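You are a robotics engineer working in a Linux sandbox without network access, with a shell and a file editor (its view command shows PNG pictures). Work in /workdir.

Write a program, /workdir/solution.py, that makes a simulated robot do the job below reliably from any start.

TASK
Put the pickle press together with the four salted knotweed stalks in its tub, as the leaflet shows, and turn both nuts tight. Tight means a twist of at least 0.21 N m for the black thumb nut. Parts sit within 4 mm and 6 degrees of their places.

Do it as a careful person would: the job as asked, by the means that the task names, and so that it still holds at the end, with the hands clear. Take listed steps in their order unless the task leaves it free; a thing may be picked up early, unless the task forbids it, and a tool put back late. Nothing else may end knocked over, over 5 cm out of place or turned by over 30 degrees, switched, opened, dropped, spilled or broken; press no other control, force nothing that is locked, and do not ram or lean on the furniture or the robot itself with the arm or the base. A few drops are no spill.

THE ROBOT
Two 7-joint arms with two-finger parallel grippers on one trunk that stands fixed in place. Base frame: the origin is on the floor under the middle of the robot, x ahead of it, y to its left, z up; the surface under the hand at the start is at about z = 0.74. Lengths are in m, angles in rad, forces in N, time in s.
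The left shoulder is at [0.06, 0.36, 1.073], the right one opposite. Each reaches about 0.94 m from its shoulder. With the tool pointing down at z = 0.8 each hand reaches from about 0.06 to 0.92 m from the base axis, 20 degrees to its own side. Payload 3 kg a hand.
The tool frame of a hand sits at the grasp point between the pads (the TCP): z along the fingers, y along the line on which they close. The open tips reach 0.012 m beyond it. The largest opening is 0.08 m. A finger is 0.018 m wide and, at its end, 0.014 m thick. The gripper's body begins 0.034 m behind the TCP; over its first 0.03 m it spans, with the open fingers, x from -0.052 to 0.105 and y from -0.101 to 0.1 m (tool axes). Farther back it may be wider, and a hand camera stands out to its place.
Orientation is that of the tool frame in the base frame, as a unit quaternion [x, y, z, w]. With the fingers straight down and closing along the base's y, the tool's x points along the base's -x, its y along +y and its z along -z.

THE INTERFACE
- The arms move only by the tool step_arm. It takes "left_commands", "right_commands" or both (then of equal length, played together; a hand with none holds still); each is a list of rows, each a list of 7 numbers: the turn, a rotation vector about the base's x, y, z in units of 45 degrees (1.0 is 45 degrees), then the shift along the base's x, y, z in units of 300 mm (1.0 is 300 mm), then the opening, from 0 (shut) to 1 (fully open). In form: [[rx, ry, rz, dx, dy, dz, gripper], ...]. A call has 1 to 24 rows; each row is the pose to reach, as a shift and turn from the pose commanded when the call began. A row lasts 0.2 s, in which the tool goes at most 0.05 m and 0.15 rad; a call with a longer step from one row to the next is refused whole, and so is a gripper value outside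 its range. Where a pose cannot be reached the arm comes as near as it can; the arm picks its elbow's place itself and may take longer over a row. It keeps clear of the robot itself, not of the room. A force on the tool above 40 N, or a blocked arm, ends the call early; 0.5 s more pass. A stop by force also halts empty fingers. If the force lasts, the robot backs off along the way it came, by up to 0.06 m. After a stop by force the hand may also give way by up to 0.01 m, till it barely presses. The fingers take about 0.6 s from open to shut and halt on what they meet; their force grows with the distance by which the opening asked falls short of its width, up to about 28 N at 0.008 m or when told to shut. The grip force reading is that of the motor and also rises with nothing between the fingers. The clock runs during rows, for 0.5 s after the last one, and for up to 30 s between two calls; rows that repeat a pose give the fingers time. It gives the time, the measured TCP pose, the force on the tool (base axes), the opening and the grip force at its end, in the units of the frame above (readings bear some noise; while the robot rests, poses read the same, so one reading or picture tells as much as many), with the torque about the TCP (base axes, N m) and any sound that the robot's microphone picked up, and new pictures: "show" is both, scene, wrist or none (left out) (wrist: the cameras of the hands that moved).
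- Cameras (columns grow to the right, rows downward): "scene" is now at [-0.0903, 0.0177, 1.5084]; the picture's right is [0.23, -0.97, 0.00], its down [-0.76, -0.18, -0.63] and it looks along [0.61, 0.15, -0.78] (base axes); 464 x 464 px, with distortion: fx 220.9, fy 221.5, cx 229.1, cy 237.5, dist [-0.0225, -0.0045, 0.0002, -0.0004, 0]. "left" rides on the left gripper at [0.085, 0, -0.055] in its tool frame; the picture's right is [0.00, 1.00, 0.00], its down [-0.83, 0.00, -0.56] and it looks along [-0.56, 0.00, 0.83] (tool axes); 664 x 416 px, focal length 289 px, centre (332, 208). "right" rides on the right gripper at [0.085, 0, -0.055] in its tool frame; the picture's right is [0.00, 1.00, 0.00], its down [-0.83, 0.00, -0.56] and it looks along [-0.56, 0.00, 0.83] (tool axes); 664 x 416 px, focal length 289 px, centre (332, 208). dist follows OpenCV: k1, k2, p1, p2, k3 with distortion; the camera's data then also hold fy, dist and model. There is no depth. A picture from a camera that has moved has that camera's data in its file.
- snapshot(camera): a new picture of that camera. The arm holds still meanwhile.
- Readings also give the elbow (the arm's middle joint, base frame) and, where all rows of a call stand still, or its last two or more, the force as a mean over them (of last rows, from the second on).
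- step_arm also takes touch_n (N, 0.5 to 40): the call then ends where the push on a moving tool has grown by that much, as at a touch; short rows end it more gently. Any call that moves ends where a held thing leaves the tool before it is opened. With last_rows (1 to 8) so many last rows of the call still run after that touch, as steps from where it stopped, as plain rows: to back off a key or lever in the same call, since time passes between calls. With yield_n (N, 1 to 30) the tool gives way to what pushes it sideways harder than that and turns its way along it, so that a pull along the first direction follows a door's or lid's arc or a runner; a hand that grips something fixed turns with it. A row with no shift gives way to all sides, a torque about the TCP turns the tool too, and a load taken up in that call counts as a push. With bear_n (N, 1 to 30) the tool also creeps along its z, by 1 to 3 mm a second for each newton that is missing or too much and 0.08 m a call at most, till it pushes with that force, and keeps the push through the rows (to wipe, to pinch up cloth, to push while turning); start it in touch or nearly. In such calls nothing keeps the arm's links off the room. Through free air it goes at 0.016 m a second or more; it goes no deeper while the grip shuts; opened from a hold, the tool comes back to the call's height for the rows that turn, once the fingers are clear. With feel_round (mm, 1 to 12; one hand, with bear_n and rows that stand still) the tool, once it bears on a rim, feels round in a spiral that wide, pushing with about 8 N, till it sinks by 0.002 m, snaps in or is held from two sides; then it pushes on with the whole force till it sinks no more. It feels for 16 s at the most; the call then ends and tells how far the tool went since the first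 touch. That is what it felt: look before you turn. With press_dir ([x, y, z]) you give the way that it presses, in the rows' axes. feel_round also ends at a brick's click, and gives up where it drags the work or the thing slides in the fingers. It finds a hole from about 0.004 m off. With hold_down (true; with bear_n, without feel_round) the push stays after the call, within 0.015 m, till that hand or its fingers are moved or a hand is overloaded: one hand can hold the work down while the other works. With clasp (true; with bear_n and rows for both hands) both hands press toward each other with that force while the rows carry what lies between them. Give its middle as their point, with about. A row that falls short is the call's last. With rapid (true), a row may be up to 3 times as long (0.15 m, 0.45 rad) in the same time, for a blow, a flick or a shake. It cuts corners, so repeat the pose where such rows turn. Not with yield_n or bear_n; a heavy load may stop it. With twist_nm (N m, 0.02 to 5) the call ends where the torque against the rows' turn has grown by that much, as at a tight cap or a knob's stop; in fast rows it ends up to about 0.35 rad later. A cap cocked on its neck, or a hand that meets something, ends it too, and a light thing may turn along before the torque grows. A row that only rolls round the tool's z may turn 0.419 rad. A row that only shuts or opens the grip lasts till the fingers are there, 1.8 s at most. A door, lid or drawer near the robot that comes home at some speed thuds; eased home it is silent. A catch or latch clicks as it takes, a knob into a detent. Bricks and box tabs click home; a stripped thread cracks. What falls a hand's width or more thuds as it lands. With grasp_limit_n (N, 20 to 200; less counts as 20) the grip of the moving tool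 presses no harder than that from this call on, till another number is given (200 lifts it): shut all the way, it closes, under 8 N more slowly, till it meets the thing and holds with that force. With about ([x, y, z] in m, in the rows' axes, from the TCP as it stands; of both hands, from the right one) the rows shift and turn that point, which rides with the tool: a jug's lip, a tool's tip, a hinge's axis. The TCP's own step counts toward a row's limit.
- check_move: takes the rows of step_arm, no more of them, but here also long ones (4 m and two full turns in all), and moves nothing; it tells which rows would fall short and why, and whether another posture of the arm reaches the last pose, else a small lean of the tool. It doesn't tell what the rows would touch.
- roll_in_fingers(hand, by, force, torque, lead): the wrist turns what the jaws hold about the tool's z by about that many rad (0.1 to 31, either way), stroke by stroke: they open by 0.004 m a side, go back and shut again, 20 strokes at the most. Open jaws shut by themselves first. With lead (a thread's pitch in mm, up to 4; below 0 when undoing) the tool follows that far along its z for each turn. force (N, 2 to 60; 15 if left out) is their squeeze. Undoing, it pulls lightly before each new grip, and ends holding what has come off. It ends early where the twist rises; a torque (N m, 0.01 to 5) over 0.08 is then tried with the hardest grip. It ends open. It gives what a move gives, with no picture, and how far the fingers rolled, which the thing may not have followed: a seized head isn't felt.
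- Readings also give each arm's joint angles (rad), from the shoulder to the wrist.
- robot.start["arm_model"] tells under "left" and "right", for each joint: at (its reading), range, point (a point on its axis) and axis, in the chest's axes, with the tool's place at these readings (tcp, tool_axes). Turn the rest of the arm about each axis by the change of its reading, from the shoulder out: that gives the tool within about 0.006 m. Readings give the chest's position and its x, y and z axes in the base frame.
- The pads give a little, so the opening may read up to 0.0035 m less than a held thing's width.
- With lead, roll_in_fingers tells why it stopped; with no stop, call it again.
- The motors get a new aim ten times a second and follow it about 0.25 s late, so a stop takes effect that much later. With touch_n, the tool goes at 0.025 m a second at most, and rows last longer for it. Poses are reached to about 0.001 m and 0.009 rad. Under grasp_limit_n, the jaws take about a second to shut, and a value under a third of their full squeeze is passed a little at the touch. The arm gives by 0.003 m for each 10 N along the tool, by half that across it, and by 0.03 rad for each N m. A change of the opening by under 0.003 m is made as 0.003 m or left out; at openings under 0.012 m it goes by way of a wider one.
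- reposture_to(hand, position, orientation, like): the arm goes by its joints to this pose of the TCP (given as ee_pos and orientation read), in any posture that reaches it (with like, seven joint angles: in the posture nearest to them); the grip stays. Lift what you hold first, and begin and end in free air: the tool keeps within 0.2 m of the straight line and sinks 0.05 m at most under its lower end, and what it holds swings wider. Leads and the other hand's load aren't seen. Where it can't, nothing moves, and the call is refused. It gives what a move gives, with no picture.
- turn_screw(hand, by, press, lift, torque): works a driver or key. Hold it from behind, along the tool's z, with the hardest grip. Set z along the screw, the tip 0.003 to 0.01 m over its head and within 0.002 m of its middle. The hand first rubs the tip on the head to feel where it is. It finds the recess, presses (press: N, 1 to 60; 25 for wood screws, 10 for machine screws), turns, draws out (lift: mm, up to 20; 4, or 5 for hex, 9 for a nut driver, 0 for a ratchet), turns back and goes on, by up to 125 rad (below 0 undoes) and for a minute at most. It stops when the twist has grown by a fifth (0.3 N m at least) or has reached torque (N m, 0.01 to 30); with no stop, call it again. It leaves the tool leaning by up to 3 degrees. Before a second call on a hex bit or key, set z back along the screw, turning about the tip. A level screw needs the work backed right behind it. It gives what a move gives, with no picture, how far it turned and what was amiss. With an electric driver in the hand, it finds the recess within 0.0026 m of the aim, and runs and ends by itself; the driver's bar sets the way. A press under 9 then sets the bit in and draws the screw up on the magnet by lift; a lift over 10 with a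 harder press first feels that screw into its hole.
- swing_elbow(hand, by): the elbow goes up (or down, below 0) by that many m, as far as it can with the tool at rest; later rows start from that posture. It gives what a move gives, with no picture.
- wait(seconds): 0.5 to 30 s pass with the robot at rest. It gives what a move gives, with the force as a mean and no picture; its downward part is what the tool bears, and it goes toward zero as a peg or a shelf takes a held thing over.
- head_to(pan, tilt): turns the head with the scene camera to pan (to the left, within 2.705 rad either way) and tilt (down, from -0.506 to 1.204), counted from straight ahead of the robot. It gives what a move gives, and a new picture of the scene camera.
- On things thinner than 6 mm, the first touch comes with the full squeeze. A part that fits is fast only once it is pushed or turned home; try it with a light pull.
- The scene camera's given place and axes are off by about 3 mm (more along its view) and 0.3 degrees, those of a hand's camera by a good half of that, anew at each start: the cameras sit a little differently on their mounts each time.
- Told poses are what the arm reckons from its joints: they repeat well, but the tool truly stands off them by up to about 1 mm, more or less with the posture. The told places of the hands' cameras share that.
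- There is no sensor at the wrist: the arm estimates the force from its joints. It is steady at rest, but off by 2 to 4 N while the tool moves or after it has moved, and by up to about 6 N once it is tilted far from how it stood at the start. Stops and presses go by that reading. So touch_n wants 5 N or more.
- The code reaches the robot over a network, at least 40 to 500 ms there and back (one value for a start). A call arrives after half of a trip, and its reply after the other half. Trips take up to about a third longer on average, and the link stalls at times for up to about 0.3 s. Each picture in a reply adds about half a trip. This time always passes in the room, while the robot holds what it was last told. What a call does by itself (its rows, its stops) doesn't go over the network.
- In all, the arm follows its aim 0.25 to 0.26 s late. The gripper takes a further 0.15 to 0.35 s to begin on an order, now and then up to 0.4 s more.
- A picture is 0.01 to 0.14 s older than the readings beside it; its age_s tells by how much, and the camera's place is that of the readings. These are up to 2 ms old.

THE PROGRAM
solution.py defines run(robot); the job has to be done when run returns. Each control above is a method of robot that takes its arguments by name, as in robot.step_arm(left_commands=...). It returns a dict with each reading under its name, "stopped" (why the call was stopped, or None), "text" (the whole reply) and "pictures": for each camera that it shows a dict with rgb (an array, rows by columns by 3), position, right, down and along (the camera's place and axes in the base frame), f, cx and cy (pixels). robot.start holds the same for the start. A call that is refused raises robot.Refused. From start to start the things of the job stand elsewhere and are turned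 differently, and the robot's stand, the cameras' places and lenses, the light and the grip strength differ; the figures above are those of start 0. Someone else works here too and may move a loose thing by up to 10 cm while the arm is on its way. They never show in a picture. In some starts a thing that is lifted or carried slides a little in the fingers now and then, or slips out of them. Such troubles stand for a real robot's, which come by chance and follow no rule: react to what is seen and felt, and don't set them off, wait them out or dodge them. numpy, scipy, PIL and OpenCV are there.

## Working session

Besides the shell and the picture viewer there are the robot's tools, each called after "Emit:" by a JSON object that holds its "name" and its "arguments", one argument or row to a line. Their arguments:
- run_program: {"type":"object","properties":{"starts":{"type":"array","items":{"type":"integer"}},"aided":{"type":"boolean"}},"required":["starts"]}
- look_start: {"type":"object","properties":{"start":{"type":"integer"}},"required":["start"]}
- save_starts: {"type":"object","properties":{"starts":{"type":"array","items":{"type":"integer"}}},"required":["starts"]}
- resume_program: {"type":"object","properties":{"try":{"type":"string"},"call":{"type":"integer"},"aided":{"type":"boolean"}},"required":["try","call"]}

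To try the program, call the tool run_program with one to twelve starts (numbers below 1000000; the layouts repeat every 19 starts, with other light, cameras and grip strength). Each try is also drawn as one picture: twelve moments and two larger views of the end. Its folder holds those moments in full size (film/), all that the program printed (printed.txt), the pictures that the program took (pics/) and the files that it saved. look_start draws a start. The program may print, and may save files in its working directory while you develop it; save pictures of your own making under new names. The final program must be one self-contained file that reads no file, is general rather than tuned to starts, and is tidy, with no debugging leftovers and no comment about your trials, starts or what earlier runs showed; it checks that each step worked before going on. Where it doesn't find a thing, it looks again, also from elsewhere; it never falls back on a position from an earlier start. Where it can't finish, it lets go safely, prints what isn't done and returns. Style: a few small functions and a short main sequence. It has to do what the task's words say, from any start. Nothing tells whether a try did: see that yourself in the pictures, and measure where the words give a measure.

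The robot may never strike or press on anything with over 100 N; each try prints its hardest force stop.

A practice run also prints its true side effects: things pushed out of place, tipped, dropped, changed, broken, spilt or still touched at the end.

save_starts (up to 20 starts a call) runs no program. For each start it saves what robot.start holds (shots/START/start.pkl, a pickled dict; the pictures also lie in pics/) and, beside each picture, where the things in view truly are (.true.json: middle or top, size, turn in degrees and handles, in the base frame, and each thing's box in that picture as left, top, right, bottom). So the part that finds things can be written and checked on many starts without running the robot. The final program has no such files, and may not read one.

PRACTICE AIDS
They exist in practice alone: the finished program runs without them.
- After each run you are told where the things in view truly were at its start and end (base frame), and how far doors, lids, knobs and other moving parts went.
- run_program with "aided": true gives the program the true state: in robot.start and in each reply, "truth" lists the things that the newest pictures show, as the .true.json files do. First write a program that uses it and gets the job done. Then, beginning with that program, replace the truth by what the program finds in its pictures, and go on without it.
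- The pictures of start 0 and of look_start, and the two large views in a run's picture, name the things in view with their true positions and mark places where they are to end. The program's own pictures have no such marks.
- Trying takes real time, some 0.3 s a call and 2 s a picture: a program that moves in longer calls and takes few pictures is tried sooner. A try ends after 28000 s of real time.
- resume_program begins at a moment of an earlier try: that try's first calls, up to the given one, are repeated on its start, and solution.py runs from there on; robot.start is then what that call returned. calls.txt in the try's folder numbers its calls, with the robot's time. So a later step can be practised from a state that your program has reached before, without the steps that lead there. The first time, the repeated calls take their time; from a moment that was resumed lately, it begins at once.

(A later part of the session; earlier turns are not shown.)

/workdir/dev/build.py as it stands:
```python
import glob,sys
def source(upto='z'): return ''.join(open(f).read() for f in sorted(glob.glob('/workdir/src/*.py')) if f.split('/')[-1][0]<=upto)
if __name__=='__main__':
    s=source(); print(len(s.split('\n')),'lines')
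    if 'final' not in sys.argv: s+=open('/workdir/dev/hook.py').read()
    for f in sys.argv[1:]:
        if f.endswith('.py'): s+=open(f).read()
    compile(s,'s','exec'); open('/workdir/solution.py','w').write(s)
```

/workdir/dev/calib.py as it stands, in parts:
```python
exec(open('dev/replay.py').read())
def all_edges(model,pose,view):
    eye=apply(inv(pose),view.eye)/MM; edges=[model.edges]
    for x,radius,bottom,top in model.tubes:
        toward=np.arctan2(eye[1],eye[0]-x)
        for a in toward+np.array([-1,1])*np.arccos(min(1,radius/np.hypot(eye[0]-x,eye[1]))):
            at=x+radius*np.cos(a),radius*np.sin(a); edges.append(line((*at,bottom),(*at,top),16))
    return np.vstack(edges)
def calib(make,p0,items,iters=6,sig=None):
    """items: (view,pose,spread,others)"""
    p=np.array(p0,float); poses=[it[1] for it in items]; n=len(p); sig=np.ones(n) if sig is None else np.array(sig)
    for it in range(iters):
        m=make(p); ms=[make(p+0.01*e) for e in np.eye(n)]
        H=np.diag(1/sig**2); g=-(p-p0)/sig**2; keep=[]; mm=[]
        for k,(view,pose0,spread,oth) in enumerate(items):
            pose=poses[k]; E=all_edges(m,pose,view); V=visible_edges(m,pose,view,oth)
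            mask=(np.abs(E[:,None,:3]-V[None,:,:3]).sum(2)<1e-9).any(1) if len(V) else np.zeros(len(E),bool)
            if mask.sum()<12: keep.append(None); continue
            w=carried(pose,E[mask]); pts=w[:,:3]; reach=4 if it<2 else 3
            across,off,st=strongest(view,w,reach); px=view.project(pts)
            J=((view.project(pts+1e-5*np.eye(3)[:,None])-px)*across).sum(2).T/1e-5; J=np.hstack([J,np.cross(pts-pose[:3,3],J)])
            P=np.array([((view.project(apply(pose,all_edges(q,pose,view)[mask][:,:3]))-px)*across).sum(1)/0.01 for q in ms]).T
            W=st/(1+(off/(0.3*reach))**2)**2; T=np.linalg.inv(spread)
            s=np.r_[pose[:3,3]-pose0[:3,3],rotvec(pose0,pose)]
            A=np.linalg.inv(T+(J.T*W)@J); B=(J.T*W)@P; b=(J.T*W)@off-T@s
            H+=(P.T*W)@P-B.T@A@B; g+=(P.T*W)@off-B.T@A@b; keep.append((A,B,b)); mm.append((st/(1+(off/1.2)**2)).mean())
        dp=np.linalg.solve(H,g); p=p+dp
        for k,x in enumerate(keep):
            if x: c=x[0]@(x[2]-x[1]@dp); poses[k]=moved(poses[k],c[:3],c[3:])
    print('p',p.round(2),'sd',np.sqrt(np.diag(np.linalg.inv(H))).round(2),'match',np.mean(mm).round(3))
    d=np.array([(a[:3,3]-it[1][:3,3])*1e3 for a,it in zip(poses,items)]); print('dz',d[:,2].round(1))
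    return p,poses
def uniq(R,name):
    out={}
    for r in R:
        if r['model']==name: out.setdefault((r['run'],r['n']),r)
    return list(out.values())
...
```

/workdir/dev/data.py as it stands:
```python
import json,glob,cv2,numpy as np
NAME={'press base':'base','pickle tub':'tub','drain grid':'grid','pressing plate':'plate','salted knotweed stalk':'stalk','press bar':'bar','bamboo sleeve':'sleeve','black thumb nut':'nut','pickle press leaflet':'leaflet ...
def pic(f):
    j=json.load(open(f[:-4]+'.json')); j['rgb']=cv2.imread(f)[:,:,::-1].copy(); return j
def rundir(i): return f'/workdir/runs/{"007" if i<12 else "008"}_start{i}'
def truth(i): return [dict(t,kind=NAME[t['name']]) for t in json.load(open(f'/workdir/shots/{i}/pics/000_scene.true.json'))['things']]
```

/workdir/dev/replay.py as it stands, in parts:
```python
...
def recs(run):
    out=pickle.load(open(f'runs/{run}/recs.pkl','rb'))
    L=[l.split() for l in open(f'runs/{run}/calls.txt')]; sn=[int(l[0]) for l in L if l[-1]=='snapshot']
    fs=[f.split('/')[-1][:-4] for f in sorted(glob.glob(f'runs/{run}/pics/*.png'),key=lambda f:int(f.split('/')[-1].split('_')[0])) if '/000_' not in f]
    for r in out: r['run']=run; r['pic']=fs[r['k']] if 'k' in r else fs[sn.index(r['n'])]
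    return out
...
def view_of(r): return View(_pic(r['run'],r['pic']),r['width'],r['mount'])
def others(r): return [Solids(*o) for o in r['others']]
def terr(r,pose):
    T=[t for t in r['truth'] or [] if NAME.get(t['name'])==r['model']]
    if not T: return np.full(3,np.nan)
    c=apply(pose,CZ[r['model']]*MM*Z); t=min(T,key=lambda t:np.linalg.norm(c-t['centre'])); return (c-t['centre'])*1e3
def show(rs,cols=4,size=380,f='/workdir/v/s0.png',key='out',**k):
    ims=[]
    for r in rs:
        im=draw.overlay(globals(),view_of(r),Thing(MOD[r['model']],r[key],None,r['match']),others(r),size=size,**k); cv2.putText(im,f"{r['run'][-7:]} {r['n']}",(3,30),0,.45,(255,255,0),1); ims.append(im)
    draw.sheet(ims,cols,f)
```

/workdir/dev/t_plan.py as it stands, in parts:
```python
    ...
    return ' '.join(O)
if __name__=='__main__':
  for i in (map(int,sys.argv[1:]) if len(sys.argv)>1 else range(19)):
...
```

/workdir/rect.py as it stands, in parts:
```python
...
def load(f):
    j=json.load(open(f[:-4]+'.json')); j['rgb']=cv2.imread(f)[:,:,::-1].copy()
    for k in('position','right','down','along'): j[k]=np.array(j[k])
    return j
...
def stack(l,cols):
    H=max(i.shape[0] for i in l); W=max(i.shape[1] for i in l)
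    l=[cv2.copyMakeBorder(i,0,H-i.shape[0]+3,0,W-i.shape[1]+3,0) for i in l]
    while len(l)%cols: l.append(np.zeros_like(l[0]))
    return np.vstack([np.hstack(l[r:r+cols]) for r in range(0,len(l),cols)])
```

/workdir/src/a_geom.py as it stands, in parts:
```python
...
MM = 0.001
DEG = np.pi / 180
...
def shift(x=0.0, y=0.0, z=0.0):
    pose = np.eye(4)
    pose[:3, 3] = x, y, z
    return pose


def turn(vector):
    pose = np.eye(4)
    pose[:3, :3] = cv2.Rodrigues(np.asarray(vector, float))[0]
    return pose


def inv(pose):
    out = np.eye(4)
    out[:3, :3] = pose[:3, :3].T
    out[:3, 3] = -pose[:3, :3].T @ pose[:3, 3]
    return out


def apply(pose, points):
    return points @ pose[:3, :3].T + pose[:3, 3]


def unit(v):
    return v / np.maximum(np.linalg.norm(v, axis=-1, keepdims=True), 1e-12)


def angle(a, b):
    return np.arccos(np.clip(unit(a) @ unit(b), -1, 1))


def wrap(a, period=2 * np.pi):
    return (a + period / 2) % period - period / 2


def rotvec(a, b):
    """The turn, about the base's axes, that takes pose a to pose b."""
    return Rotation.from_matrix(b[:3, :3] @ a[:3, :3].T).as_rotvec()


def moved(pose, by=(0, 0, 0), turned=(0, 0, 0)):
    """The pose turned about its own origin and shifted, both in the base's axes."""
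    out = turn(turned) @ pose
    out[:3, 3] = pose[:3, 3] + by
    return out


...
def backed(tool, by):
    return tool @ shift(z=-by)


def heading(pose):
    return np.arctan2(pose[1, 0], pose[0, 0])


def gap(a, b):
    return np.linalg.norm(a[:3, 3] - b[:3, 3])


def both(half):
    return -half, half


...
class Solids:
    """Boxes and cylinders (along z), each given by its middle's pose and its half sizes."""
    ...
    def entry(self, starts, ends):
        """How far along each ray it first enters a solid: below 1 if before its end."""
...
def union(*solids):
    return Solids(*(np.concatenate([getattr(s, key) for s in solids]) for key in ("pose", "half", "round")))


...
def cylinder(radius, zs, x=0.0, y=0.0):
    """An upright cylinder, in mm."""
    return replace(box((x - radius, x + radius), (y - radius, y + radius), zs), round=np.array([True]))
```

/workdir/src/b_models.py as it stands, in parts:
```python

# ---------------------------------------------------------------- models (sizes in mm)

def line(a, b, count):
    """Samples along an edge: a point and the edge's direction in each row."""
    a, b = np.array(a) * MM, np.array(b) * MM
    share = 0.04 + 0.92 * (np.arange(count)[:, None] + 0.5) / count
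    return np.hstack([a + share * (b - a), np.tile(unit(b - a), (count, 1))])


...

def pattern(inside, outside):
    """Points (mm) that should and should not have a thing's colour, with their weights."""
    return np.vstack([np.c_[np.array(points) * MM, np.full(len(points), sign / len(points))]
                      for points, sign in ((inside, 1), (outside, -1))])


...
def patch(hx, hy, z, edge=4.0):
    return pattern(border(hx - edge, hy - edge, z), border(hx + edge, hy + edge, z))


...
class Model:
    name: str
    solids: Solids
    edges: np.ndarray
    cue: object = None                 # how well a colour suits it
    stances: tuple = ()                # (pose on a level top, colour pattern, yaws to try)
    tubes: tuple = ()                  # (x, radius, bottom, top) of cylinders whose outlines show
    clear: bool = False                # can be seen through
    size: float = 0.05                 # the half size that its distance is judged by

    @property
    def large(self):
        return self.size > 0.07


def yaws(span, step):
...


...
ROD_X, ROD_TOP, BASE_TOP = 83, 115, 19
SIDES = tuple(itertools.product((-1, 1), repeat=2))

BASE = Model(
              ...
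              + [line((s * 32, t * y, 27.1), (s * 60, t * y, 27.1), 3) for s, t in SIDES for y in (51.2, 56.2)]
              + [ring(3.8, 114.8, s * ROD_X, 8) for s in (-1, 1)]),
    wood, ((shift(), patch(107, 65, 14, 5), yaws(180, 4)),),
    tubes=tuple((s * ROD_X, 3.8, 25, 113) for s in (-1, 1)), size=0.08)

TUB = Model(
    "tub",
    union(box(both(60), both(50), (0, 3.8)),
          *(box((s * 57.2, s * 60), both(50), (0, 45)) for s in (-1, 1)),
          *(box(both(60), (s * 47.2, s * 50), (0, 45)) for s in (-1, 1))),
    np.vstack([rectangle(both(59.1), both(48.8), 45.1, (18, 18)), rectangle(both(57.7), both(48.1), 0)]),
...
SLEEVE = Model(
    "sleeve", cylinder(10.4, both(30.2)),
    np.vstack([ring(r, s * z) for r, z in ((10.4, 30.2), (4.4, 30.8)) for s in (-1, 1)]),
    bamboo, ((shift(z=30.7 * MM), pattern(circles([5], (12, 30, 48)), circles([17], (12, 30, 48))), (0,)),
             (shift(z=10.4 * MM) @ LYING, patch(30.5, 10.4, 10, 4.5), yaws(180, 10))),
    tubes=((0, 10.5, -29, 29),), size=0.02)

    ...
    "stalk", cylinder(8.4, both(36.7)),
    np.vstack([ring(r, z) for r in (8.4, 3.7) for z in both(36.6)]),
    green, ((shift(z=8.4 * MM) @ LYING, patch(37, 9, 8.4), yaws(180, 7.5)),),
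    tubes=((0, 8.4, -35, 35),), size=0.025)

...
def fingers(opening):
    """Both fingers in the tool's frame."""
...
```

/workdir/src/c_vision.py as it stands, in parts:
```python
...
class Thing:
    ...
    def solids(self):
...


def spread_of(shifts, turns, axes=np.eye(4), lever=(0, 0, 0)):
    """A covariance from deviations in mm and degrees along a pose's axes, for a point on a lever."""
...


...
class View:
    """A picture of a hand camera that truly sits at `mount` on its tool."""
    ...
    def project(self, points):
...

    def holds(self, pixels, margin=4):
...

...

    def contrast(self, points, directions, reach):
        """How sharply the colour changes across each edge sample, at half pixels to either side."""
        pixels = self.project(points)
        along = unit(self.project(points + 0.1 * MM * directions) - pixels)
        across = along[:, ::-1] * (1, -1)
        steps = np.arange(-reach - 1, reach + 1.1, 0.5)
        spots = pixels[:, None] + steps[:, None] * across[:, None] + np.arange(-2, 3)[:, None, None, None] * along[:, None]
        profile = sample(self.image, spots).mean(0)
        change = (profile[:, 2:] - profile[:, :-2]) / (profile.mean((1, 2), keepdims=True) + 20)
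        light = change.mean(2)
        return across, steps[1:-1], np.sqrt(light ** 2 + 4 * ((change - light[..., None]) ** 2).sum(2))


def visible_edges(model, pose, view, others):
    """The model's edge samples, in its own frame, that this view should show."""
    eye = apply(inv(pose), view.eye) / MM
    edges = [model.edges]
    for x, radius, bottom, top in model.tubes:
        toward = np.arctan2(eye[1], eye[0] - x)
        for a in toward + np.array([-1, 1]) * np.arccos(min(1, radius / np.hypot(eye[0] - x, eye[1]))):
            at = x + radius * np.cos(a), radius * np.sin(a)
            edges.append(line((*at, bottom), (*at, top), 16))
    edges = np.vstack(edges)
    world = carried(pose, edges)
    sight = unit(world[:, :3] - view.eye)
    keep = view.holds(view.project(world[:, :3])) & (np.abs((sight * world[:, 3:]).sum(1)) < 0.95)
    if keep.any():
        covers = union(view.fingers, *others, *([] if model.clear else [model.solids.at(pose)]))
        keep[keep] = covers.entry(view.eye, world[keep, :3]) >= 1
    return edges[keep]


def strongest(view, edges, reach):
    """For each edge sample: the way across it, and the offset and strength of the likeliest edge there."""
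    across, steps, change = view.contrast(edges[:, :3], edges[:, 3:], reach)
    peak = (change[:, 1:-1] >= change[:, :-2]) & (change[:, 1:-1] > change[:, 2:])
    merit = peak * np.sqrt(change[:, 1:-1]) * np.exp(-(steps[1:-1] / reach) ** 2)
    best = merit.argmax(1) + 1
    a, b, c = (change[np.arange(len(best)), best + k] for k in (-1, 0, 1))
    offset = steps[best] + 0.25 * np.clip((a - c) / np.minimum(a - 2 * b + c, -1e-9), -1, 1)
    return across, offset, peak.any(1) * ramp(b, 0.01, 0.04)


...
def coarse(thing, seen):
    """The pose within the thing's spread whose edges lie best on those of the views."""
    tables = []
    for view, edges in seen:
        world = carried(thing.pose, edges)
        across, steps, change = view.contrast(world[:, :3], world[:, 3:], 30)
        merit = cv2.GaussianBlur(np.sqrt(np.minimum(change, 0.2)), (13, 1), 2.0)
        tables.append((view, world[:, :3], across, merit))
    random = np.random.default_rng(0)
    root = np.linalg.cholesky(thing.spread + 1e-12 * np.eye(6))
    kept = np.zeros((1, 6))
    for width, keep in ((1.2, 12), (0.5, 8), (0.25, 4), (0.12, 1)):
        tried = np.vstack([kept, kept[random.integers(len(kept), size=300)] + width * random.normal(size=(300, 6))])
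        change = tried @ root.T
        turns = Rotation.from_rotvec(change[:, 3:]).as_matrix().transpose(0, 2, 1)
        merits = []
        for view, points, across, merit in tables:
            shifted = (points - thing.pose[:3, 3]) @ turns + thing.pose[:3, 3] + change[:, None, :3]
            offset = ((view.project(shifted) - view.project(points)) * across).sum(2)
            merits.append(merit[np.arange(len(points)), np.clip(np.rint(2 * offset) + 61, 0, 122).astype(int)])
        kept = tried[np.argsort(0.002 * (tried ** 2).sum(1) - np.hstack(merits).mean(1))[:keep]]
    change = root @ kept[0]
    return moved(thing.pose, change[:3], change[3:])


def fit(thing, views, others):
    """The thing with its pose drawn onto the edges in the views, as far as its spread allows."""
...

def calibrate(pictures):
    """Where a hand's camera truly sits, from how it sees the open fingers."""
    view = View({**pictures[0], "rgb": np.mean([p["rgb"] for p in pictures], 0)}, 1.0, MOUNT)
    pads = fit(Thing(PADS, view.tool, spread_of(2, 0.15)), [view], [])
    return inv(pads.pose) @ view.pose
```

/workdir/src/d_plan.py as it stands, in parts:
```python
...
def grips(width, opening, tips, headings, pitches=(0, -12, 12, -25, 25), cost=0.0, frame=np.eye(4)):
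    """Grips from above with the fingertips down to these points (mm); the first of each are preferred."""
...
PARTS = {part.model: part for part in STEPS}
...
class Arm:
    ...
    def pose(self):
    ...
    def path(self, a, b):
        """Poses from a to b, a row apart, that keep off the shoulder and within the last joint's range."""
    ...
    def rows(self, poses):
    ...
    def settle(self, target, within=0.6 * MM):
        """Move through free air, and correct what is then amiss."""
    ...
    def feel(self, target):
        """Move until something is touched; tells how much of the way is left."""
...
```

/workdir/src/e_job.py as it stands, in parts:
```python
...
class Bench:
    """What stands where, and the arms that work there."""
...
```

View /workdir/v/s0.png

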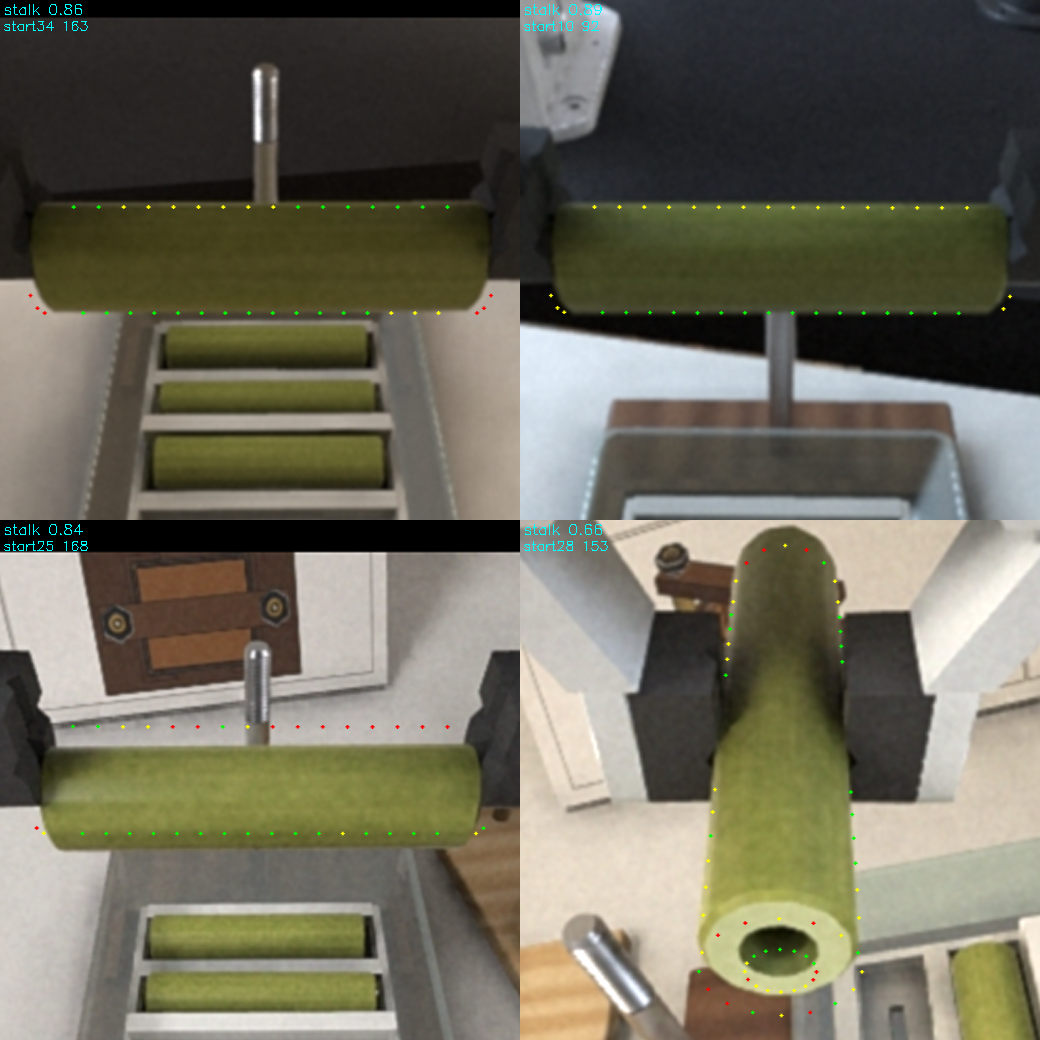

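```bash
cd /workdir && sed -n '205,216p' runs/012_start33/calls.txt | cut -c1-200; python3 - <<'E'
exec(open('dev/replay.py').read())
r=[r for r in recs('012_start33') if r['n']==211][0]
tool=r['out']@PARTS[SLEEVE].grips[5].pose
open('/tmp/x1.py','w').write(f'''
def run(robot):
    b=Bench(robot); arm=b.arms[1]; arm.opening=0.032
    tool=np.array({tool.tolist()})
    print(arm.readings['right_joint angles'],arm.readings['right_elbow'])
    print(robot.check_move(**arm.rows(arm.path(arm.pose,tool)))['text'][:600])
    arm.settle(backed(tool,25*MM)); print(gap(arm.pose,backed(tool,25*MM)),arm.readings['right_joint angles'])
    print(arm.feel(tool),arm.readings['right_joint angles'],arm.readings['right_elbow']); print(arm.readings['text'][:700])
''')
E
python3 dev/build.py final /tmp/x1.py
```

```text
205 287.4 s snapshot
206 288.3 s check_move
207 289.9 s step_arm
208 295.7 s step_arm
209 297.2 s step_arm
210 298.7 s step_arm
211 299.1 s snapshot
212 300.3 s step_arm
213 301.4 s step_arm
214 302.6 s step_arm
215 304.7 s step_arm
216 306.6 s step_arm
1461 lines
```

Emit:
{"name": "resume_program", "arguments": {
  "try": "runs/012_start33",
  "call": 211,
  "aided": true
}}

```text
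start 33: the program ran to its end; ended at 303 s after 4 calls; force stops 0; side effects: none; picture: runs/013_start33/film.png
truly, at the start (base frame, m): press base middle [0.546, -0.102, 0.798], turned -98.0 degrees; pickle tub middle [0.783, 0.281, 0.762], turned 132.0 degrees; drain grid middle [0.51, 0.328, 0.758], turned 113.0 degrees; pressing plate middle [0.452, 0.12, 0.767], turned -33.0 degrees; salted knotweed stalk middle [0.548, 0.11, 0.757], turned -90.0 degrees; salted knotweed stalk middle [0.576, 0.11, 0.757], turned -90.0 degrees; salted knotweed stalk middle [0.717, 0.102, 0.749], turned -125.0 degrees; salted knotweed stalk middle [0.673, -0.018, 0.748], turned -46.0 degrees; press bar middle [0.539, -0.357, 0.757], turned 7.0 degrees; bamboo sleeve middle [0.693, -0.278, 0.75], turned -83.0 degrees; bamboo sleeve middle [0.566, -0.288, 0.78], turned -83.0 degrees; black thumb nut middle [0.502, -0.296, 0.757], turned 97.0 degrees; black thumb nut middle [0.409, -0.035, 0.748], turned 10.0 degrees; pickling board middle [0.535, 0.185, 0.749], turned -90.0 degrees; fittings board middle [0.535, -0.322, 0.753], turned -83.0 degrees; pickle press leaflet middle [0.826, -0.108, 0.873], turned -89.0 degrees
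truly, at the end (base frame, m): press base middle [0.546, -0.104, 0.798], turned -98.0 degrees; pickle tub middle [0.546, -0.105, 0.782], turned 82.0 degrees; drain grid middle [0.545, -0.104, 0.773], turned 82.0 degrees; pressing plate middle [0.546, -0.104, 0.803], turned -98.0 degrees; salted knotweed stalk middle [0.551, -0.066, 0.776], turned -8.0 degrees; salted knotweed stalk middle [0.548, -0.09, 0.776], turned 172.0 degrees; salted knotweed stalk middle [0.545, -0.116, 0.776], turned 172.0 degrees; salted knotweed stalk middle [0.54, -0.143, 0.776], turned -8.0 degrees; press bar middle [0.539, -0.357, 0.757], turned 7.0 degrees; bamboo sleeve middle [0.693, -0.278, 0.75], turned -83.0 degrees; bamboo sleeve middle [0.533, -0.186, 0.791], turned -58.0 degrees; black thumb nut middle [0.409, -0.035, 0.748], turned 10.0 degrees; fittings board middle [0.535, -0.322, 0.753], turned -83.0 degrees; pickle press leaflet middle [0.826, -0.108, 0.873], turned -89.0 degrees
[0.105, 0.527, 0.017, 2.457, -0.01, -0.572, -3.149] [0.289, -0.334, 1.305]
right hand would fall short: row 1, 2, 3 (row 1: joint 6 at its end (1 is at the shoulder); short by 0.021 m and 0.0 rad; another posture of the arm reaches the last pose)
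0.05683826781961919 [0.11, 0.571, 0.014, 2.419, -0.014, -0.571, -3.143]
0.07111719168701623 [0.155, 0.602, -0.042, 2.391, -0.058, -0.574, -3.086] [0.3041, -0.3249, 1.2871]
t: 302.9
left_ee_pos: [0.4102, 0.5993, 1.0498]
left_orientation: [-0.001, 1.0, 0.0, -0.001]
left_wrist_force: [-4.0, -1.8, 1.7]
left_wrist_torque: [0.14, -0.12, -0.02]
left_gripper_width: 0.0437
left_gripper_force: 0.2
left_joint angles: [-0.405, -0.353, -0.187, 2.496, -0.079, 0.997, -0.536]
left_elbow: [0.0241, 0.3611, 1.398]
right_ee_pos: [0.643, -0.2841, 0.8221]
right_orientation: [0.933, 0.063, 0.352, -0.027]
right_wrist_force: [1.7, -1.0, 2.6]
right_wrist_torque: [0.06, 0.39, 0.0]
right_gripper_width: 0.0319
right_gripper_force: 0.1
right_joint angles: [0.155, 0.602, -0.042, 2.391, -0.058, -0.574, -3.086]
right_elbow: [0.3041, -0.3249, 1.2871]
right hand out of reach, approached as far
```

```bash
cd /workdir && python3 - <<'E'
import pickle,numpy as np
np.set_printoptions(suppress=True,precision=4,linewidth=200)
s=pickle.load(open('shots/0/start.pkl','rb'))
m=s['arm_model']['right']
print(m.keys() if isinstance(m,dict) else type(m))
J=m['joints'] if 'joints' in m else m
for j in J: print(j)
print({k:v for k,v in m.items() if k!='joints'})
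E
grep -E "check:" runs/012*/log.txt | cut -c1-210 | awk -F'[(]row' '{print $2}' | cut -c1-60 | sed 's/^ [0-9]*: //; s/; short.*//' | sort | uniq -c
```

```text
dict_keys(['at', 'range', 'point', 'axis', 'slides', 'tcp', 'tool_axes'])
at
range
point
axis
slides
tcp
tool_axes
{'at': [0.19897, 0.07295, 0.0843, 2.04396, -0.00716, 1.02294, 0.28763], 'range': [[-2.86234, 2.86234], [-1.72788, 1.72788], [-2.86234, 2.86234], [0.10472, 3.03687], [-2.86234, 2.86234], [-0.57596, 3.12414], [-3.64774, 2.07694]], 'point': [[0.06, -0.36, 0.0], [0.06, -0.36, 0.0], [0.0826, -0.3555, 0.3152], [0.1616, -0.3324, 0.3092], [0.5176, -0.228, 0.1803], [0.5176, -0.228, 0.1803], [0.6022, -0.2031, 0.0735]], 'axis': [[0.0, 0.0, 1.0], [-0.1977, 0.9803, 0.0], [0.0714, 0.0144, 0.9973], [-0.2793, 0.9602, 0.0061], [0.8198, 0.2418, -0.5191], [-0.2829, 0.9591, 0.0], [0.002, 0.0006, -1.0]], 'slides': [False, False, False, False, False, False, False], 'tcp': [0.6024, -0.203, -0.0265], 'tool_axes': [[-1.0, 0.0009, -0.002], [0.0009, 1.0, 0.0006], [0.002, 0.0006, -1.0]]}
```

```bash
cd /workdir && cat > dev/moves.py <<'E'
import sys,pickle,glob,numpy as np
# things on the table whose true place changed although not picked
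for d in sys.argv[1:]:
    R=pickle.load(open(d+'/recs.pkl','rb')); seen=[]; out=[]
    picks=[(int(l.split()[0][1:]),np.array(l.split(' at [')[1].split(']')[0].split(),float)) for l in open(d+'/log.txt') if 'PICK' in l]
    first=None
    for r in R:
        for t in r['truth'] or []:
            c=np.array(t['centre'])
            if c[2]>0.7805 and 'base' not in t['name'] and 'leaflet' not in t['name'] or 'base' in t['name']: continue
            base=[np.array(q['centre']) for q in r['truth'] if q['name']=='press base']
            if base and np.linalg.norm(c[:2]-base[0][:2])<0.05: continue
            if not any(n==t['name'] and np.linalg.norm(c-p)<0.004 for n,p in seen):
                k=sum(n==t['name'] for n,p in seen); seen.append((t['name'],c))
                if k>={'salted knotweed stalk':4,'bamboo sleeve':2,'black thumb nut':2}.get(t['name'],1): out.append(f"{r['n']}:{t['name'].split()[-1]}{c.round(3)}")
    print(d[5:],' '.join(out)[:300])
E
python3 dev/moves.py runs/011* runs/012*; python3 - <<'E'
import pickle
R=pickle.load(open('/workdir/runs/011_start11/recs.pkl','rb'))
print([t for t in R[0]['truth'] if 'tub' in t['name']])
E
```

```text
011_start10 26:stalk[ 0.392 -0.458  0.769] 37:stalk[ 0.392 -0.458  0.748] 223:sleeve[ 0.395 -0.458  0.77 ] 233:sleeve[ 0.394 -0.459  0.75 ] 252:sleeve[0.471 0.18  0.78 ]
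011_start11 
011_start2 308:nut[0.351 0.373 0.777] 318:nut[0.351 0.373 0.757]
011_start7 
012_start19 
012_start20 
012_start22 293:tub[0.448 0.346 0.771]
012_start23 
012_start24 
012_start25 
012_start27 
012_start28 
012_start31 
012_start32 
012_start33 
012_start34 
[{'name': 'pickle tub', 'centre': [0.649, 0.393, 0.771], 'size': [0.12, 0.1, 0.045], 'yaw': -114.0, 'tilt': 0, 'foot_top_z': [0.749, 0.794]}]
```

```bash
cd /workdir && rm -rf /tmp/src_v2 && cp -r src /tmp/src_v2 && python3 - <<'E'
import re
p='src/b_models.py'; s=open(p).read()
a=s.index('def line('); b=s.index('def pattern(')
s=s[:a]+'''def line(a, b, count, bulge=(0, 0, 0)):
    """Samples along an edge. A row holds a point, the edge's direction and, if the edge is
    rounded, the way from the middle of the rounding to its crest."""
    a, b = np.array(a) * MM, np.array(b) * MM
    share = 0.04 + 0.92 * (np.arange(count)[:, None] + 0.5) / count
    return np.hstack([a + share * (b - a), np.tile(np.r_[unit(b - a), np.array(bulge) * MM], (count, 1))])


def rectangle(xs, ys, z, counts=(14, 14), out=0.0, up=0.0):
    return np.vstack([line((xs[0], y, z), (xs[1], y, z), counts[0], (0, s * out, up)) for s, y in zip(both(1), ys)]
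                     + [line((x, ys[0], z), (x, ys[1], z), counts[1], (s * out, 0, up)) for s, x in zip(both(1), xs)])


def ring(radius, z, x=0.0, count=16, lobe=0.0, out=0.0, up=0.0):
    def at(a):
        r = radius + lobe * np.cos(6 * a)
        return np.stack([x + r * np.cos(a), r * np.sin(a), np.full(count, z)], 1) * MM
    a = np.arange(count) * 2 * np.pi / count
    along = unit(at(a + 1e-3) - at(a - 1e-3))
    return np.hstack([at(a), along, (out * np.cross(along, Z) + up * Z) * MM])


def posts(hx, hy, zs, radius, count, x=0.0):
    """The four rounded upright edges of a block, or the outline of a cylinder."""
    return np.vstack([line(*((x + s * hx, t * hy, z) for z in zs), count, radius * unit(np.array([s, t, 0])))
                      for s, t in SIDES])


def carried(pose, edges):
    return np.hstack([apply(pose, edges[:, :3]), edges[:, 3:6] @ pose[:3, :3].T, edges[:, 6:] @ pose[:3, :3].T])


'''+s[b:]
s=s.replace('''    tubes: tuple = ()                  # (x, radius, bottom, top) of cylinders whose outlines show\n''','')
s=s.replace('''SIDES = tuple(itertools.product((-1, 1), repeat=2))\n''','')
s=s.replace('''(sizes in mm)\n''','''(sizes in mm)\n\nSIDES = tuple(itertools.product((-1, 1), repeat=2))\n\n''')
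s=s.replace('''              + [ring(3.8, 114.8, s * ROD_X, 8) for s in (-1, 1)]),
    wood, ((shift(), patch(107, 65, 14, 5), yaws(180, 4)),),
    tubes=tuple((s * ROD_X, 3.8, 25, 113) for s in (-1, 1)), size=0.08)''','''              + [ring(3.8, 114.8, x, 8) for x in both(ROD_X)] + [posts(0, 0, (25, 113), 3.8, 16, x) for x in both(ROD_X)]),
    wood, ((shift(), patch(107, 65, 14, 5), yaws(180, 4)),), size=0.08)''')
s=s.replace('''    np.vstack([ring(r, s * z) for r, z in ((10.4, 30.2), (4.4, 30.8)) for s in (-1, 1)]),''','''    np.vstack([ring(r, s * z) for r, z in ((10.4, 30.2), (4.4, 30.8)) for s in (-1, 1)] + [posts(0, 0, both(29), 10.5, 16)]),''')
s=s.replace('''yaws(180, 10))),
    tubes=((0, 10.5, -29, 29),), size=0.02)''','''yaws(180, 10))), size=0.02)''')
s=s.replace('''    np.vstack([ring(r, z) for r in (8.4, 3.7) for z in both(36.6)]),''','''    np.vstack([ring(r, z) for r in (8.4, 3.7) for z in both(36.6)] + [posts(0, 0, both(35), 8.4, 16)]),''')
s=s.replace('''yaws(180, 7.5)),),
    tubes=((0, 8.4, -35, 35),), size=0.025)''','''yaws(180, 7.5)),), size=0.025)''')
open(p,'w').write(s)
p='src/c_vision.py'; s=open(p).read()
a=s.index('def visible_edges('); b=s.index('def strongest(')
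s=s[:a]+'''def outlines(edges, eye):
    """The edge samples as seen from this eye, and which of them show: a rounded edge only as an outline."""
    sight = unit(edges[:, :3] - eye)
    across = np.cross(edges[:, 3:6], sight)
    radius, crest = np.linalg.norm(edges[:, 6:], axis=1), (unit(across) * edges[:, 6:]).sum(1)
    shows = (np.abs(crest) >= np.sqrt(0.5) * radius) & (np.linalg.norm(across, axis=1) > 0.3)
    return np.hstack([edges[:, :3] + unit(across) * (radius * np.sign(crest))[:, None], edges[:, 3:]]), shows


def visible_edges(model, pose, view, others):
    """The model's edge samples, in its own frame, that this view should show."""
    edges, keep = outlines(model.edges, apply(inv(pose), view.eye))
    points = apply(pose, edges[:, :3])
    keep &= view.holds(view.project(points))
    if keep.any():
        covers = union(view.fingers, *others, *([] if model.clear else [model.solids.at(pose)]))
        keep[keep] = covers.entry(view.eye, points[keep]) >= 1
    return edges[keep]


'''+s[b:]
s=s.replace('view.contrast(edges[:, :3], edges[:, 3:], reach)','view.contrast(edges, reach)').replace('view.contrast(world[:, :3], world[:, 3:], 30)','view.contrast(world, 30)')
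s=s.replace('''    def contrast(self, points, directions, reach):''','''    def contrast(self, edges, reach):''').replace('''        pixels = self.project(points)
        along = unit(self.project(points + 0.1 * MM * directions) - pixels)''','''        pixels = self.project(edges[:, :3])
        along = unit(self.project(edges[:, :3] + 0.1 * MM * edges[:, 3:6]) - pixels)''')
open(p,'w').write(s)
p='dev/calib.py'; s=open(p).read()
a=s.index('def all_edges'); b=s.index('def calib')
s=s[:a]+'''def all_edges(model,pose,view): return outlines(model.edges,apply(inv(pose),view.eye))[0]
'''+s[b:]
s=s.replace("mask=(np.abs(E[:,None,:3]-V[None,:,:3]).sum(2)<1e-9).any(1) if len(V) else np.zeros(len(E),bool)","mask=(np.abs(E[:,None]-V[None]).sum(2)<1e-9).any(1) if len(V) else np.zeros(len(E),bool)")
open(p,'w').write(s)
E
cat > /tmp/c1.py <<'E'
exec(open('dev/calib.py').read())
np.set_printoptions(suppress=True,precision=2,linewidth=200)
R=[r for d in sorted(glob.glob('runs/01[12]_*')) for r in recs(d[5:])]
T=uniq(R,'tub')
def truth_pose(r,pose):
    t=[t for t in r['truth'] if 'tub' in t['name']]
    return t[0] if t else None
items=[];kinds=[]
first={}
for r in T:
    v=view_of(r); t=truth_pose(r,r['pose'])
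    if not t: continue
    if not r['others']:
        k=first.setdefault(r['run'],[]); k.append(r['n'])
        if len(k)>2: continue
        g=PARTS[TUB].grips[0].pose; p=min((v.tool@inv(q.pose) for q in PARTS[TUB].grips),key=lambda p:np.linalg.norm(terr(r,p))+100*np.linalg.norm(rotvec(p,r['pose'])))
        e=v.tool[:3,:3].T@terr(r,p); print(r['run'][4:],r['n'],'nominal-truth in tool',e,'tilt',t['tilt'],'tool lean',round(angle(v.tool[:3,2],-Z)/DEG,1))
        e[1]=0; p=moved(p,-v.tool[:3,:3]@e*MM)
        items.append((v,p,spread_of((1,0.3,0.8),(0.5,1,0.3),v.tool,p[:3,3]-v.tool[:3,3]),[])); kinds.append('held')
    elif np.linalg.norm(terr(r,r['out']))<5 and t['tilt']==0:
        p=shift(*r['out'][:2,3],t['foot_top_z'][0]+(0.0006 if 0.7585<t['foot_top_z'][0]<0.7595 else 0))@turn((heading(r['out'])+wrap(t['yaw']*DEG-heading(r['out']),np.pi))*Z); e=terr(r,p); e[2]=0
        items.append((v,moved(p,-e*MM),spread_of((1,1,0.5),(0.2,0.2,0.5)),others(r))); kinds.append('seated' if t['centre'][2]>0.78 else 'table')
pickle.dump((kinds,[(dict(v.__dict__,fingers=None),v.fingers.__dict__,p,s,[o.__dict__ for o in O]) for v,p,s,O in items]),open('/tmp/tubitems.pkl','wb'))
print(len(items),{k:kinds.count(k) for k in kinds})
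E
python3 /tmp/c1.py
```

```text
start10 45 nominal-truth in tool [-1.17 -0.45 -0.62] tilt 1 tool lean 0.2
start10 47 nominal-truth in tool [-0.2  -0.8  -1.03] tilt 1 tool lean 0.3
start11 44 nominal-truth in tool [-0.49 -0.4   2.51] tilt 2 tool lean 0.2
start11 46 nominal-truth in tool [-1.07 -0.75  2.71] tilt 3 tool lean 2.0
start2 26 nominal-truth in tool [-0.83  0.17  0.49] tilt 0 tool lean 0.3
start2 28 nominal-truth in tool [-1.12 -0.59  0.75] tilt 1 tool lean 0.2
start7 26 nominal-truth in tool [1.81 1.41 0.89] tilt 0 tool lean 0.3
start7 28 nominal-truth in tool [2.51 1.13 0.84] tilt 1 tool lean 0.3
start19 26 nominal-truth in tool [-0.61 -0.27  0.07] tilt 0 tool lean 0.4
start19 28 nominal-truth in tool [ 0.04 -0.77  0.43] tilt 1 tool lean 0.5
start20 26 nominal-truth in tool [-0.   -0.52  0.46] tilt 1 tool lean 0.3
start20 28 nominal-truth in tool [ 0.15 -0.05  0.74] tilt 0 tool lean 1.0
start22 26 nominal-truth in tool [-0.36 -0.26  0.52] tilt 1 tool lean 0.7
start22 28 nominal-truth in tool [-0.61  0.38  0.57] tilt 1 tool lean 1.8
start23 26 nominal-truth in tool [ 0.54 -0.16  0.97] tilt 0 tool lean 0.1
start23 28 nominal-truth in tool [ 0.88 -0.49  0.05] tilt 2 tool lean 2.2
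start24 25 nominal-truth in tool [-0.23  0.22  1.33] tilt 1 tool lean 0.1
start24 27 nominal-truth in tool [-0.62 -0.29  1.91] tilt 1 tool lean 0.9
start25 26 nominal-truth in tool [-0.25 -0.16 -0.41] tilt 1 tool lean 0.5
start25 28 nominal-truth in tool [-0.95  0.36 -0.56] tilt 1 tool lean 0.3
start27 108 nominal-truth in tool [-2.18  0.28  2.1 ] tilt 1 tool lean 0.3
start27 110 nominal-truth in tool [-2.3   0.62  1.78] tilt 2 tool lean 1.3
start28 26 nominal-truth in tool [ 1.54 -0.37  1.06] tilt 0 tool lean 0.5
start28 28 nominal-truth in tool [1.16 0.45 1.57] tilt 1 tool lean 1.5
start31 26 nominal-truth in tool [0.36 1.06 1.21] tilt 2 tool lean 0.4
start31 28 nominal-truth in tool [-0.3   1.02  1.34] tilt 1 tool lean 0.6
start32 25 nominal-truth in tool [ 0.47 -0.3   1.17] tilt 0 tool lean 0.2
start32 27 nominal-truth in tool [ 0.7  -0.12  1.32] tilt 1 tool lean 0.7
start33 26 nominal-truth in tool [ 1.35  1.05 -0.17] tilt 1 tool lean 0.4
start33 28 nominal-truth in tool [1.69 0.39 0.16] tilt 1 tool lean 1.0
start34 26 nominal-truth in tool [ 1.08  0.26 -0.82] tilt 0 tool lean 0.3
start34 28 nominal-truth in tool [ 0.36  0.04 -0.05] tilt 2 tool lean 1.2
58 {'held': 32, 'seated': 12, 'table': 14}
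```

```bash
cd /workdir && cat > /tmp/c2.py <<'E'
exec(open('dev/calib.py').read())
np.set_printoptions(suppress=True,precision=2,linewidth=200)
kinds,raw=pickle.load(open('/tmp/tubitems.pkl','rb')); items=[]
for d,f,p,s,O in raw:
    v=View.__new__(View); v.__dict__.update(d); v.fingers=Solids(**f); items.append((v,p,s,[Solids(**o) for o in O]))
q=np.sqrt(.5)
def groups(p):
    r1,z1,r2,o2,z2,r3,o4,z4,o1=p
    R=lambda o,z,out=0,up=0,n=(18,18): rectangle(both(60-o),both(50-o),z,n,out,up)
    return dict(rim_out=R(o1,z1,q*r1,q*r1),rim_in=R(o1,z1,-q*r1,q*r1),bottom=R(o2,z2,q*r2,-q*r2),posts=posts(60-r3,50-r3,(4,43),r3,8),floor=R(o4,z4))
def make(p): return replace(TUB,edges=np.vstack(list(groups(p).values())))
def profile(edges,sel,reach=8):
    P=[]
    for (v,p,s,O),k in zip(items,kinds):
        if k not in sel: continue
        e=visible_edges(replace(TUB,edges=edges),p,v,O)
        if len(e)<4: continue
        w=carried(p,e); across,steps,ch=v.contrast(w,reach*2)
        # sign: outward from the tub's middle in the picture; mm scale
        sg=np.sign(((v.project(w[:,:3])-v.project(apply(p,22*MM*Z)))*across).sum(1)); sc=np.linalg.norm(w[:,:3]-v.eye,axis=1)/289*1e3
        for c,g,m in zip(ch,sg,sc): P.append(np.interp(np.arange(-4,4.1,.5),np.sort(steps*g*m),c[::int(g) or 1]))
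    return len(P),(np.median(P,0)*1000).round().astype(int) if P else None
if __name__=='__main__':
    p0=[1.5,43.5,2,2,2,4,3,4,1.5]
    p,poses=calib(make,p0,items,iters=6,sig=[.3,.3,.5,.5,.5,1,1,1,.3])
    items=[(v,P,s,O) for (v,_,s,O),P in zip(items,poses)]
    for sel in ('held','table','seated'):
        print(sel)
        for n,e in groups(p).items(): print('  ',n,*profile(e,sel))
E
python3 /tmp/c2.py
```

```text
p [ 1.43 43.37  1.94  1.78  3.4   5.77  3.03  4.21  1.48] sd [0.03 0.1  0.35 0.35 0.19 0.23 0.03 0.11 0.03] match 0.64
dz [ 0.3 -0.  -0.  -0.5 -0.1  0.4 -0.1  0.5  0.3  0.2 -0.  -0.4 -0.5  0.2 -0.6  0.6 -0.2  0.2  0.3 -0.1  0.1 -0.3  0.2  0.1  0.2  0.2  0.4  0.3 -0.7 -0.4 -0.6  0.1 -0.4 -0.2  0.   0.  -0.1  0.5  0.7
 -0.3  0.2  0.2  0.5  0.2 -0.7  0.3 -0.2 -0.2 -0.4  0.2  0.3  0.1  0.  -0.2 -0.4  0.6 -0.1  0.7]
held
   rim_out 479 [ 18  40  44  42  29  38  47  63 125  48  20  12  10   8   8   8   9]
   rim_in 580 [ 6  6  7  7  7  9  9 14 41 25 20 18 18 22 21 16 10]
   bottom 823 [ 24  24  25  25  35  32  31  66 123  72  23  14  12  11  11  11  11]
   posts 242 [57 60 37 32 28 29 34 43 49 73 61 41 24 14 11  8  8]
   floor 2087 [13 16 20 22 24 26 25 22 22 20 18 20 23 22 20 22 21]
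table
   rim_out 510 [14 18 31 44 44 43 42 68 85 64 38 24 16 14 13 13 12]
   rim_in 414 [ 5  5  5  6  6  8 17 40 63 45 36 45 63 64 60 34 26]
   bottom 432 [ 44  47  55  63  74  52  47  80 101  79  41  20  10   7   7   7   6]
   posts 224 [32 38 39 43 36 44 52 73 86 69 39 22 11  9  7  7  7]
   floor 1008 [16 21 23 25 31 38 40 44 51 41 38 33 27 27 18 22 20]
seated
   rim_out 449 [11 15 23 33 33 37 40 47 59 44 31 19 12 10  9  9  9]
   rim_in 342 [ 6  6  6  8  9 13 22 40 65 41 41 58 68 64 39 40 26]
   bottom 297 [ 64  70  79  75  68  61  75 149 179 149  96  64  34  17  12  10  10]
   posts 185 [ 30  33  36  34  42  58  74 101 110  95  58  31  17  12  10  10  10]
   floor 864 [23 32 32 31 37 49 54 58 64 59 54 49 45 40 23 26 35]
```

```bash
cd /workdir && cat > /tmp/c3.py <<'E'
exec(open('/tmp/c2.py').read().split("if __name__")[0])
def groups(p):
    r1,z1,r2,r3=p
    R=lambda o,z,out=0,up=0,n=(18,18): rectangle(both(60-o),both(50-o),z,n,out,up)
    return dict(rim_out=R(r1,z1,q*r1,q*r1),rim_in=R(r1,z1,-q*r1,q*r1),bottom=R(r2,r2,q*r2,-q*r2),posts=posts(60-r3,50-r3,(5,42),r3,8))
p,poses=calib(make,[1.45,43.4,2.6,5.8],items,iters=6,sig=[.3,.3,1,1])
items=[(v,P,s,O) for (v,_,s,O),P in zip(items,poses)]
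new=make(p); rng=np.random.default_rng(1)
for name,M in (('old',TUB),('new',new)):
  for sel in ('held','table','seated'):
    for wide in (0,1):
        E=[];ms=[]
        for (v,P,s,O),k in zip(items,kinds):
            if k!=sel: continue
            for _ in range(2):
                if k=='held': S=spread_of(*(((1,0.3,0.8),(0.6,0.8,0.3)),((4,0.5,4),(1.5,8,1)))[wide],v.tool,P[:3,3]-v.tool[:3,3])
                else: S=(spread_of((1.5,1.5,.5),(.5,.5,1.5)),spread_of((4,4,2),(3,3,3)))[wide]
                c=np.linalg.cholesky(S+1e-14*np.eye(6))@rng.normal(size=6)*0.8
                f=fit(Thing(M,moved(P,c[:3],c[3:]),S),[v],O); ms.append(f.match)
                E.append(np.r_[v.tool[:3,:3].T@(f.pose[:3,3]-P[:3,3])*1e3,v.tool[:3,:3].T@rotvec(P,f.pose)/DEG])
        E=np.abs(E); print(name,sel,wide,'match',np.percentile(ms,[0,10,50]),'p50',np.median(E,0),'p90',np.percentile(E,90,axis=0))
E
python3 /tmp/c3.py
```

```text
p [ 1.5  43.38  3.8   6.52] sd [0.02 0.08 0.28 0.22] match 0.786
dz [-0.1  0.1  0.1 -0.5  0.1 -0.3 -0.4  0.4 -0.1 -0.4  0.  -0.7 -0.8 -0.1 -1.   0.7 -0.2  0.1  0.4  0.3  0.2 -0.   0.3 -0.3  0.2  0.2  0.4 -0.1 -0.3  0.2 -0.2  0.  -0.2 -0.1  0.   0.1  0.1  0.9  0.6
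 -0.2  0.2 -0.   0.1  0.  -0.7  0.1 -0.3 -0.8 -0.3  0.4  0.3  0.  -0.  -0.2 -0.   0.8 -0.1  0.4]
old held 0 match [0.26 0.33 0.44] p50 [1.01 0.24 0.45 0.33 0.45 0.18] p90 [1.53 0.69 0.99 0.78 1.14 0.38]
old held 1 match [0.31 0.37 0.49] p50 [2.11 1.02 1.33 1.41 1.98 0.42] p90 [6.22 1.73 3.94 2.36 9.68 1.07]
old table 0 match [0.52 0.6  0.66] p50 [0.39 0.47 0.12 0.28 0.29 0.3 ] p90 [1.49 1.36 0.36 0.6  0.64 1.1 ]
old table 1 match [0.56 0.59 0.72] p50 [0.96 0.87 0.73 1.17 0.53 0.39] p90 [2.25 1.81 2.09 2.39 1.96 1.43]
old seated 0 match [0.5  0.59 0.66] p50 [0.56 0.85 0.27 0.33 0.35 0.24] p90 [1.18 1.52 0.61 0.69 0.54 0.58]
old seated 1 match [0.58 0.61 0.7 ] p50 [1.81 1.69 1.51 1.25 1.69 0.33] p90 [3.79 2.65 2.81 3.09 3.92 1.48]
new held 0 match [0.38 0.51 0.65] p50 [0.23 0.21 0.4  0.26 0.39 0.14] p90 [0.93 0.42 0.86 0.51 1.2  0.28]
new held 1 match [0.46 0.58 0.7 ] p50 [0.72 0.36 1.03 0.52 1.42 0.18] p90 [5.43 1.31 6.18 1.51 9.3  0.5 ]
new table 0 match [0.58 0.64 0.79] p50 [0.13 0.29 0.25 0.19 0.16 0.1 ] p90 [1.35 1.13 0.76 0.56 0.45 0.36]
new table 1 match [0.57 0.67 0.78] p50 [0.24 0.21 0.58 0.22 0.32 0.18] p90 [1.21 1.6  1.18 1.6  2.01 0.55]
new seated 0 match [0.64 0.64 0.74] p50 [0.24 0.2  0.19 0.15 0.21 0.11] p90 [1.2  0.68 0.63 0.37 0.44 0.18]
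new seated 1 match [0.51 0.58 0.74] p50 [0.37 0.59 0.53 0.85 0.65 0.13] p90 [4.27 1.52 1.56 2.07 1.71 0.58]
```

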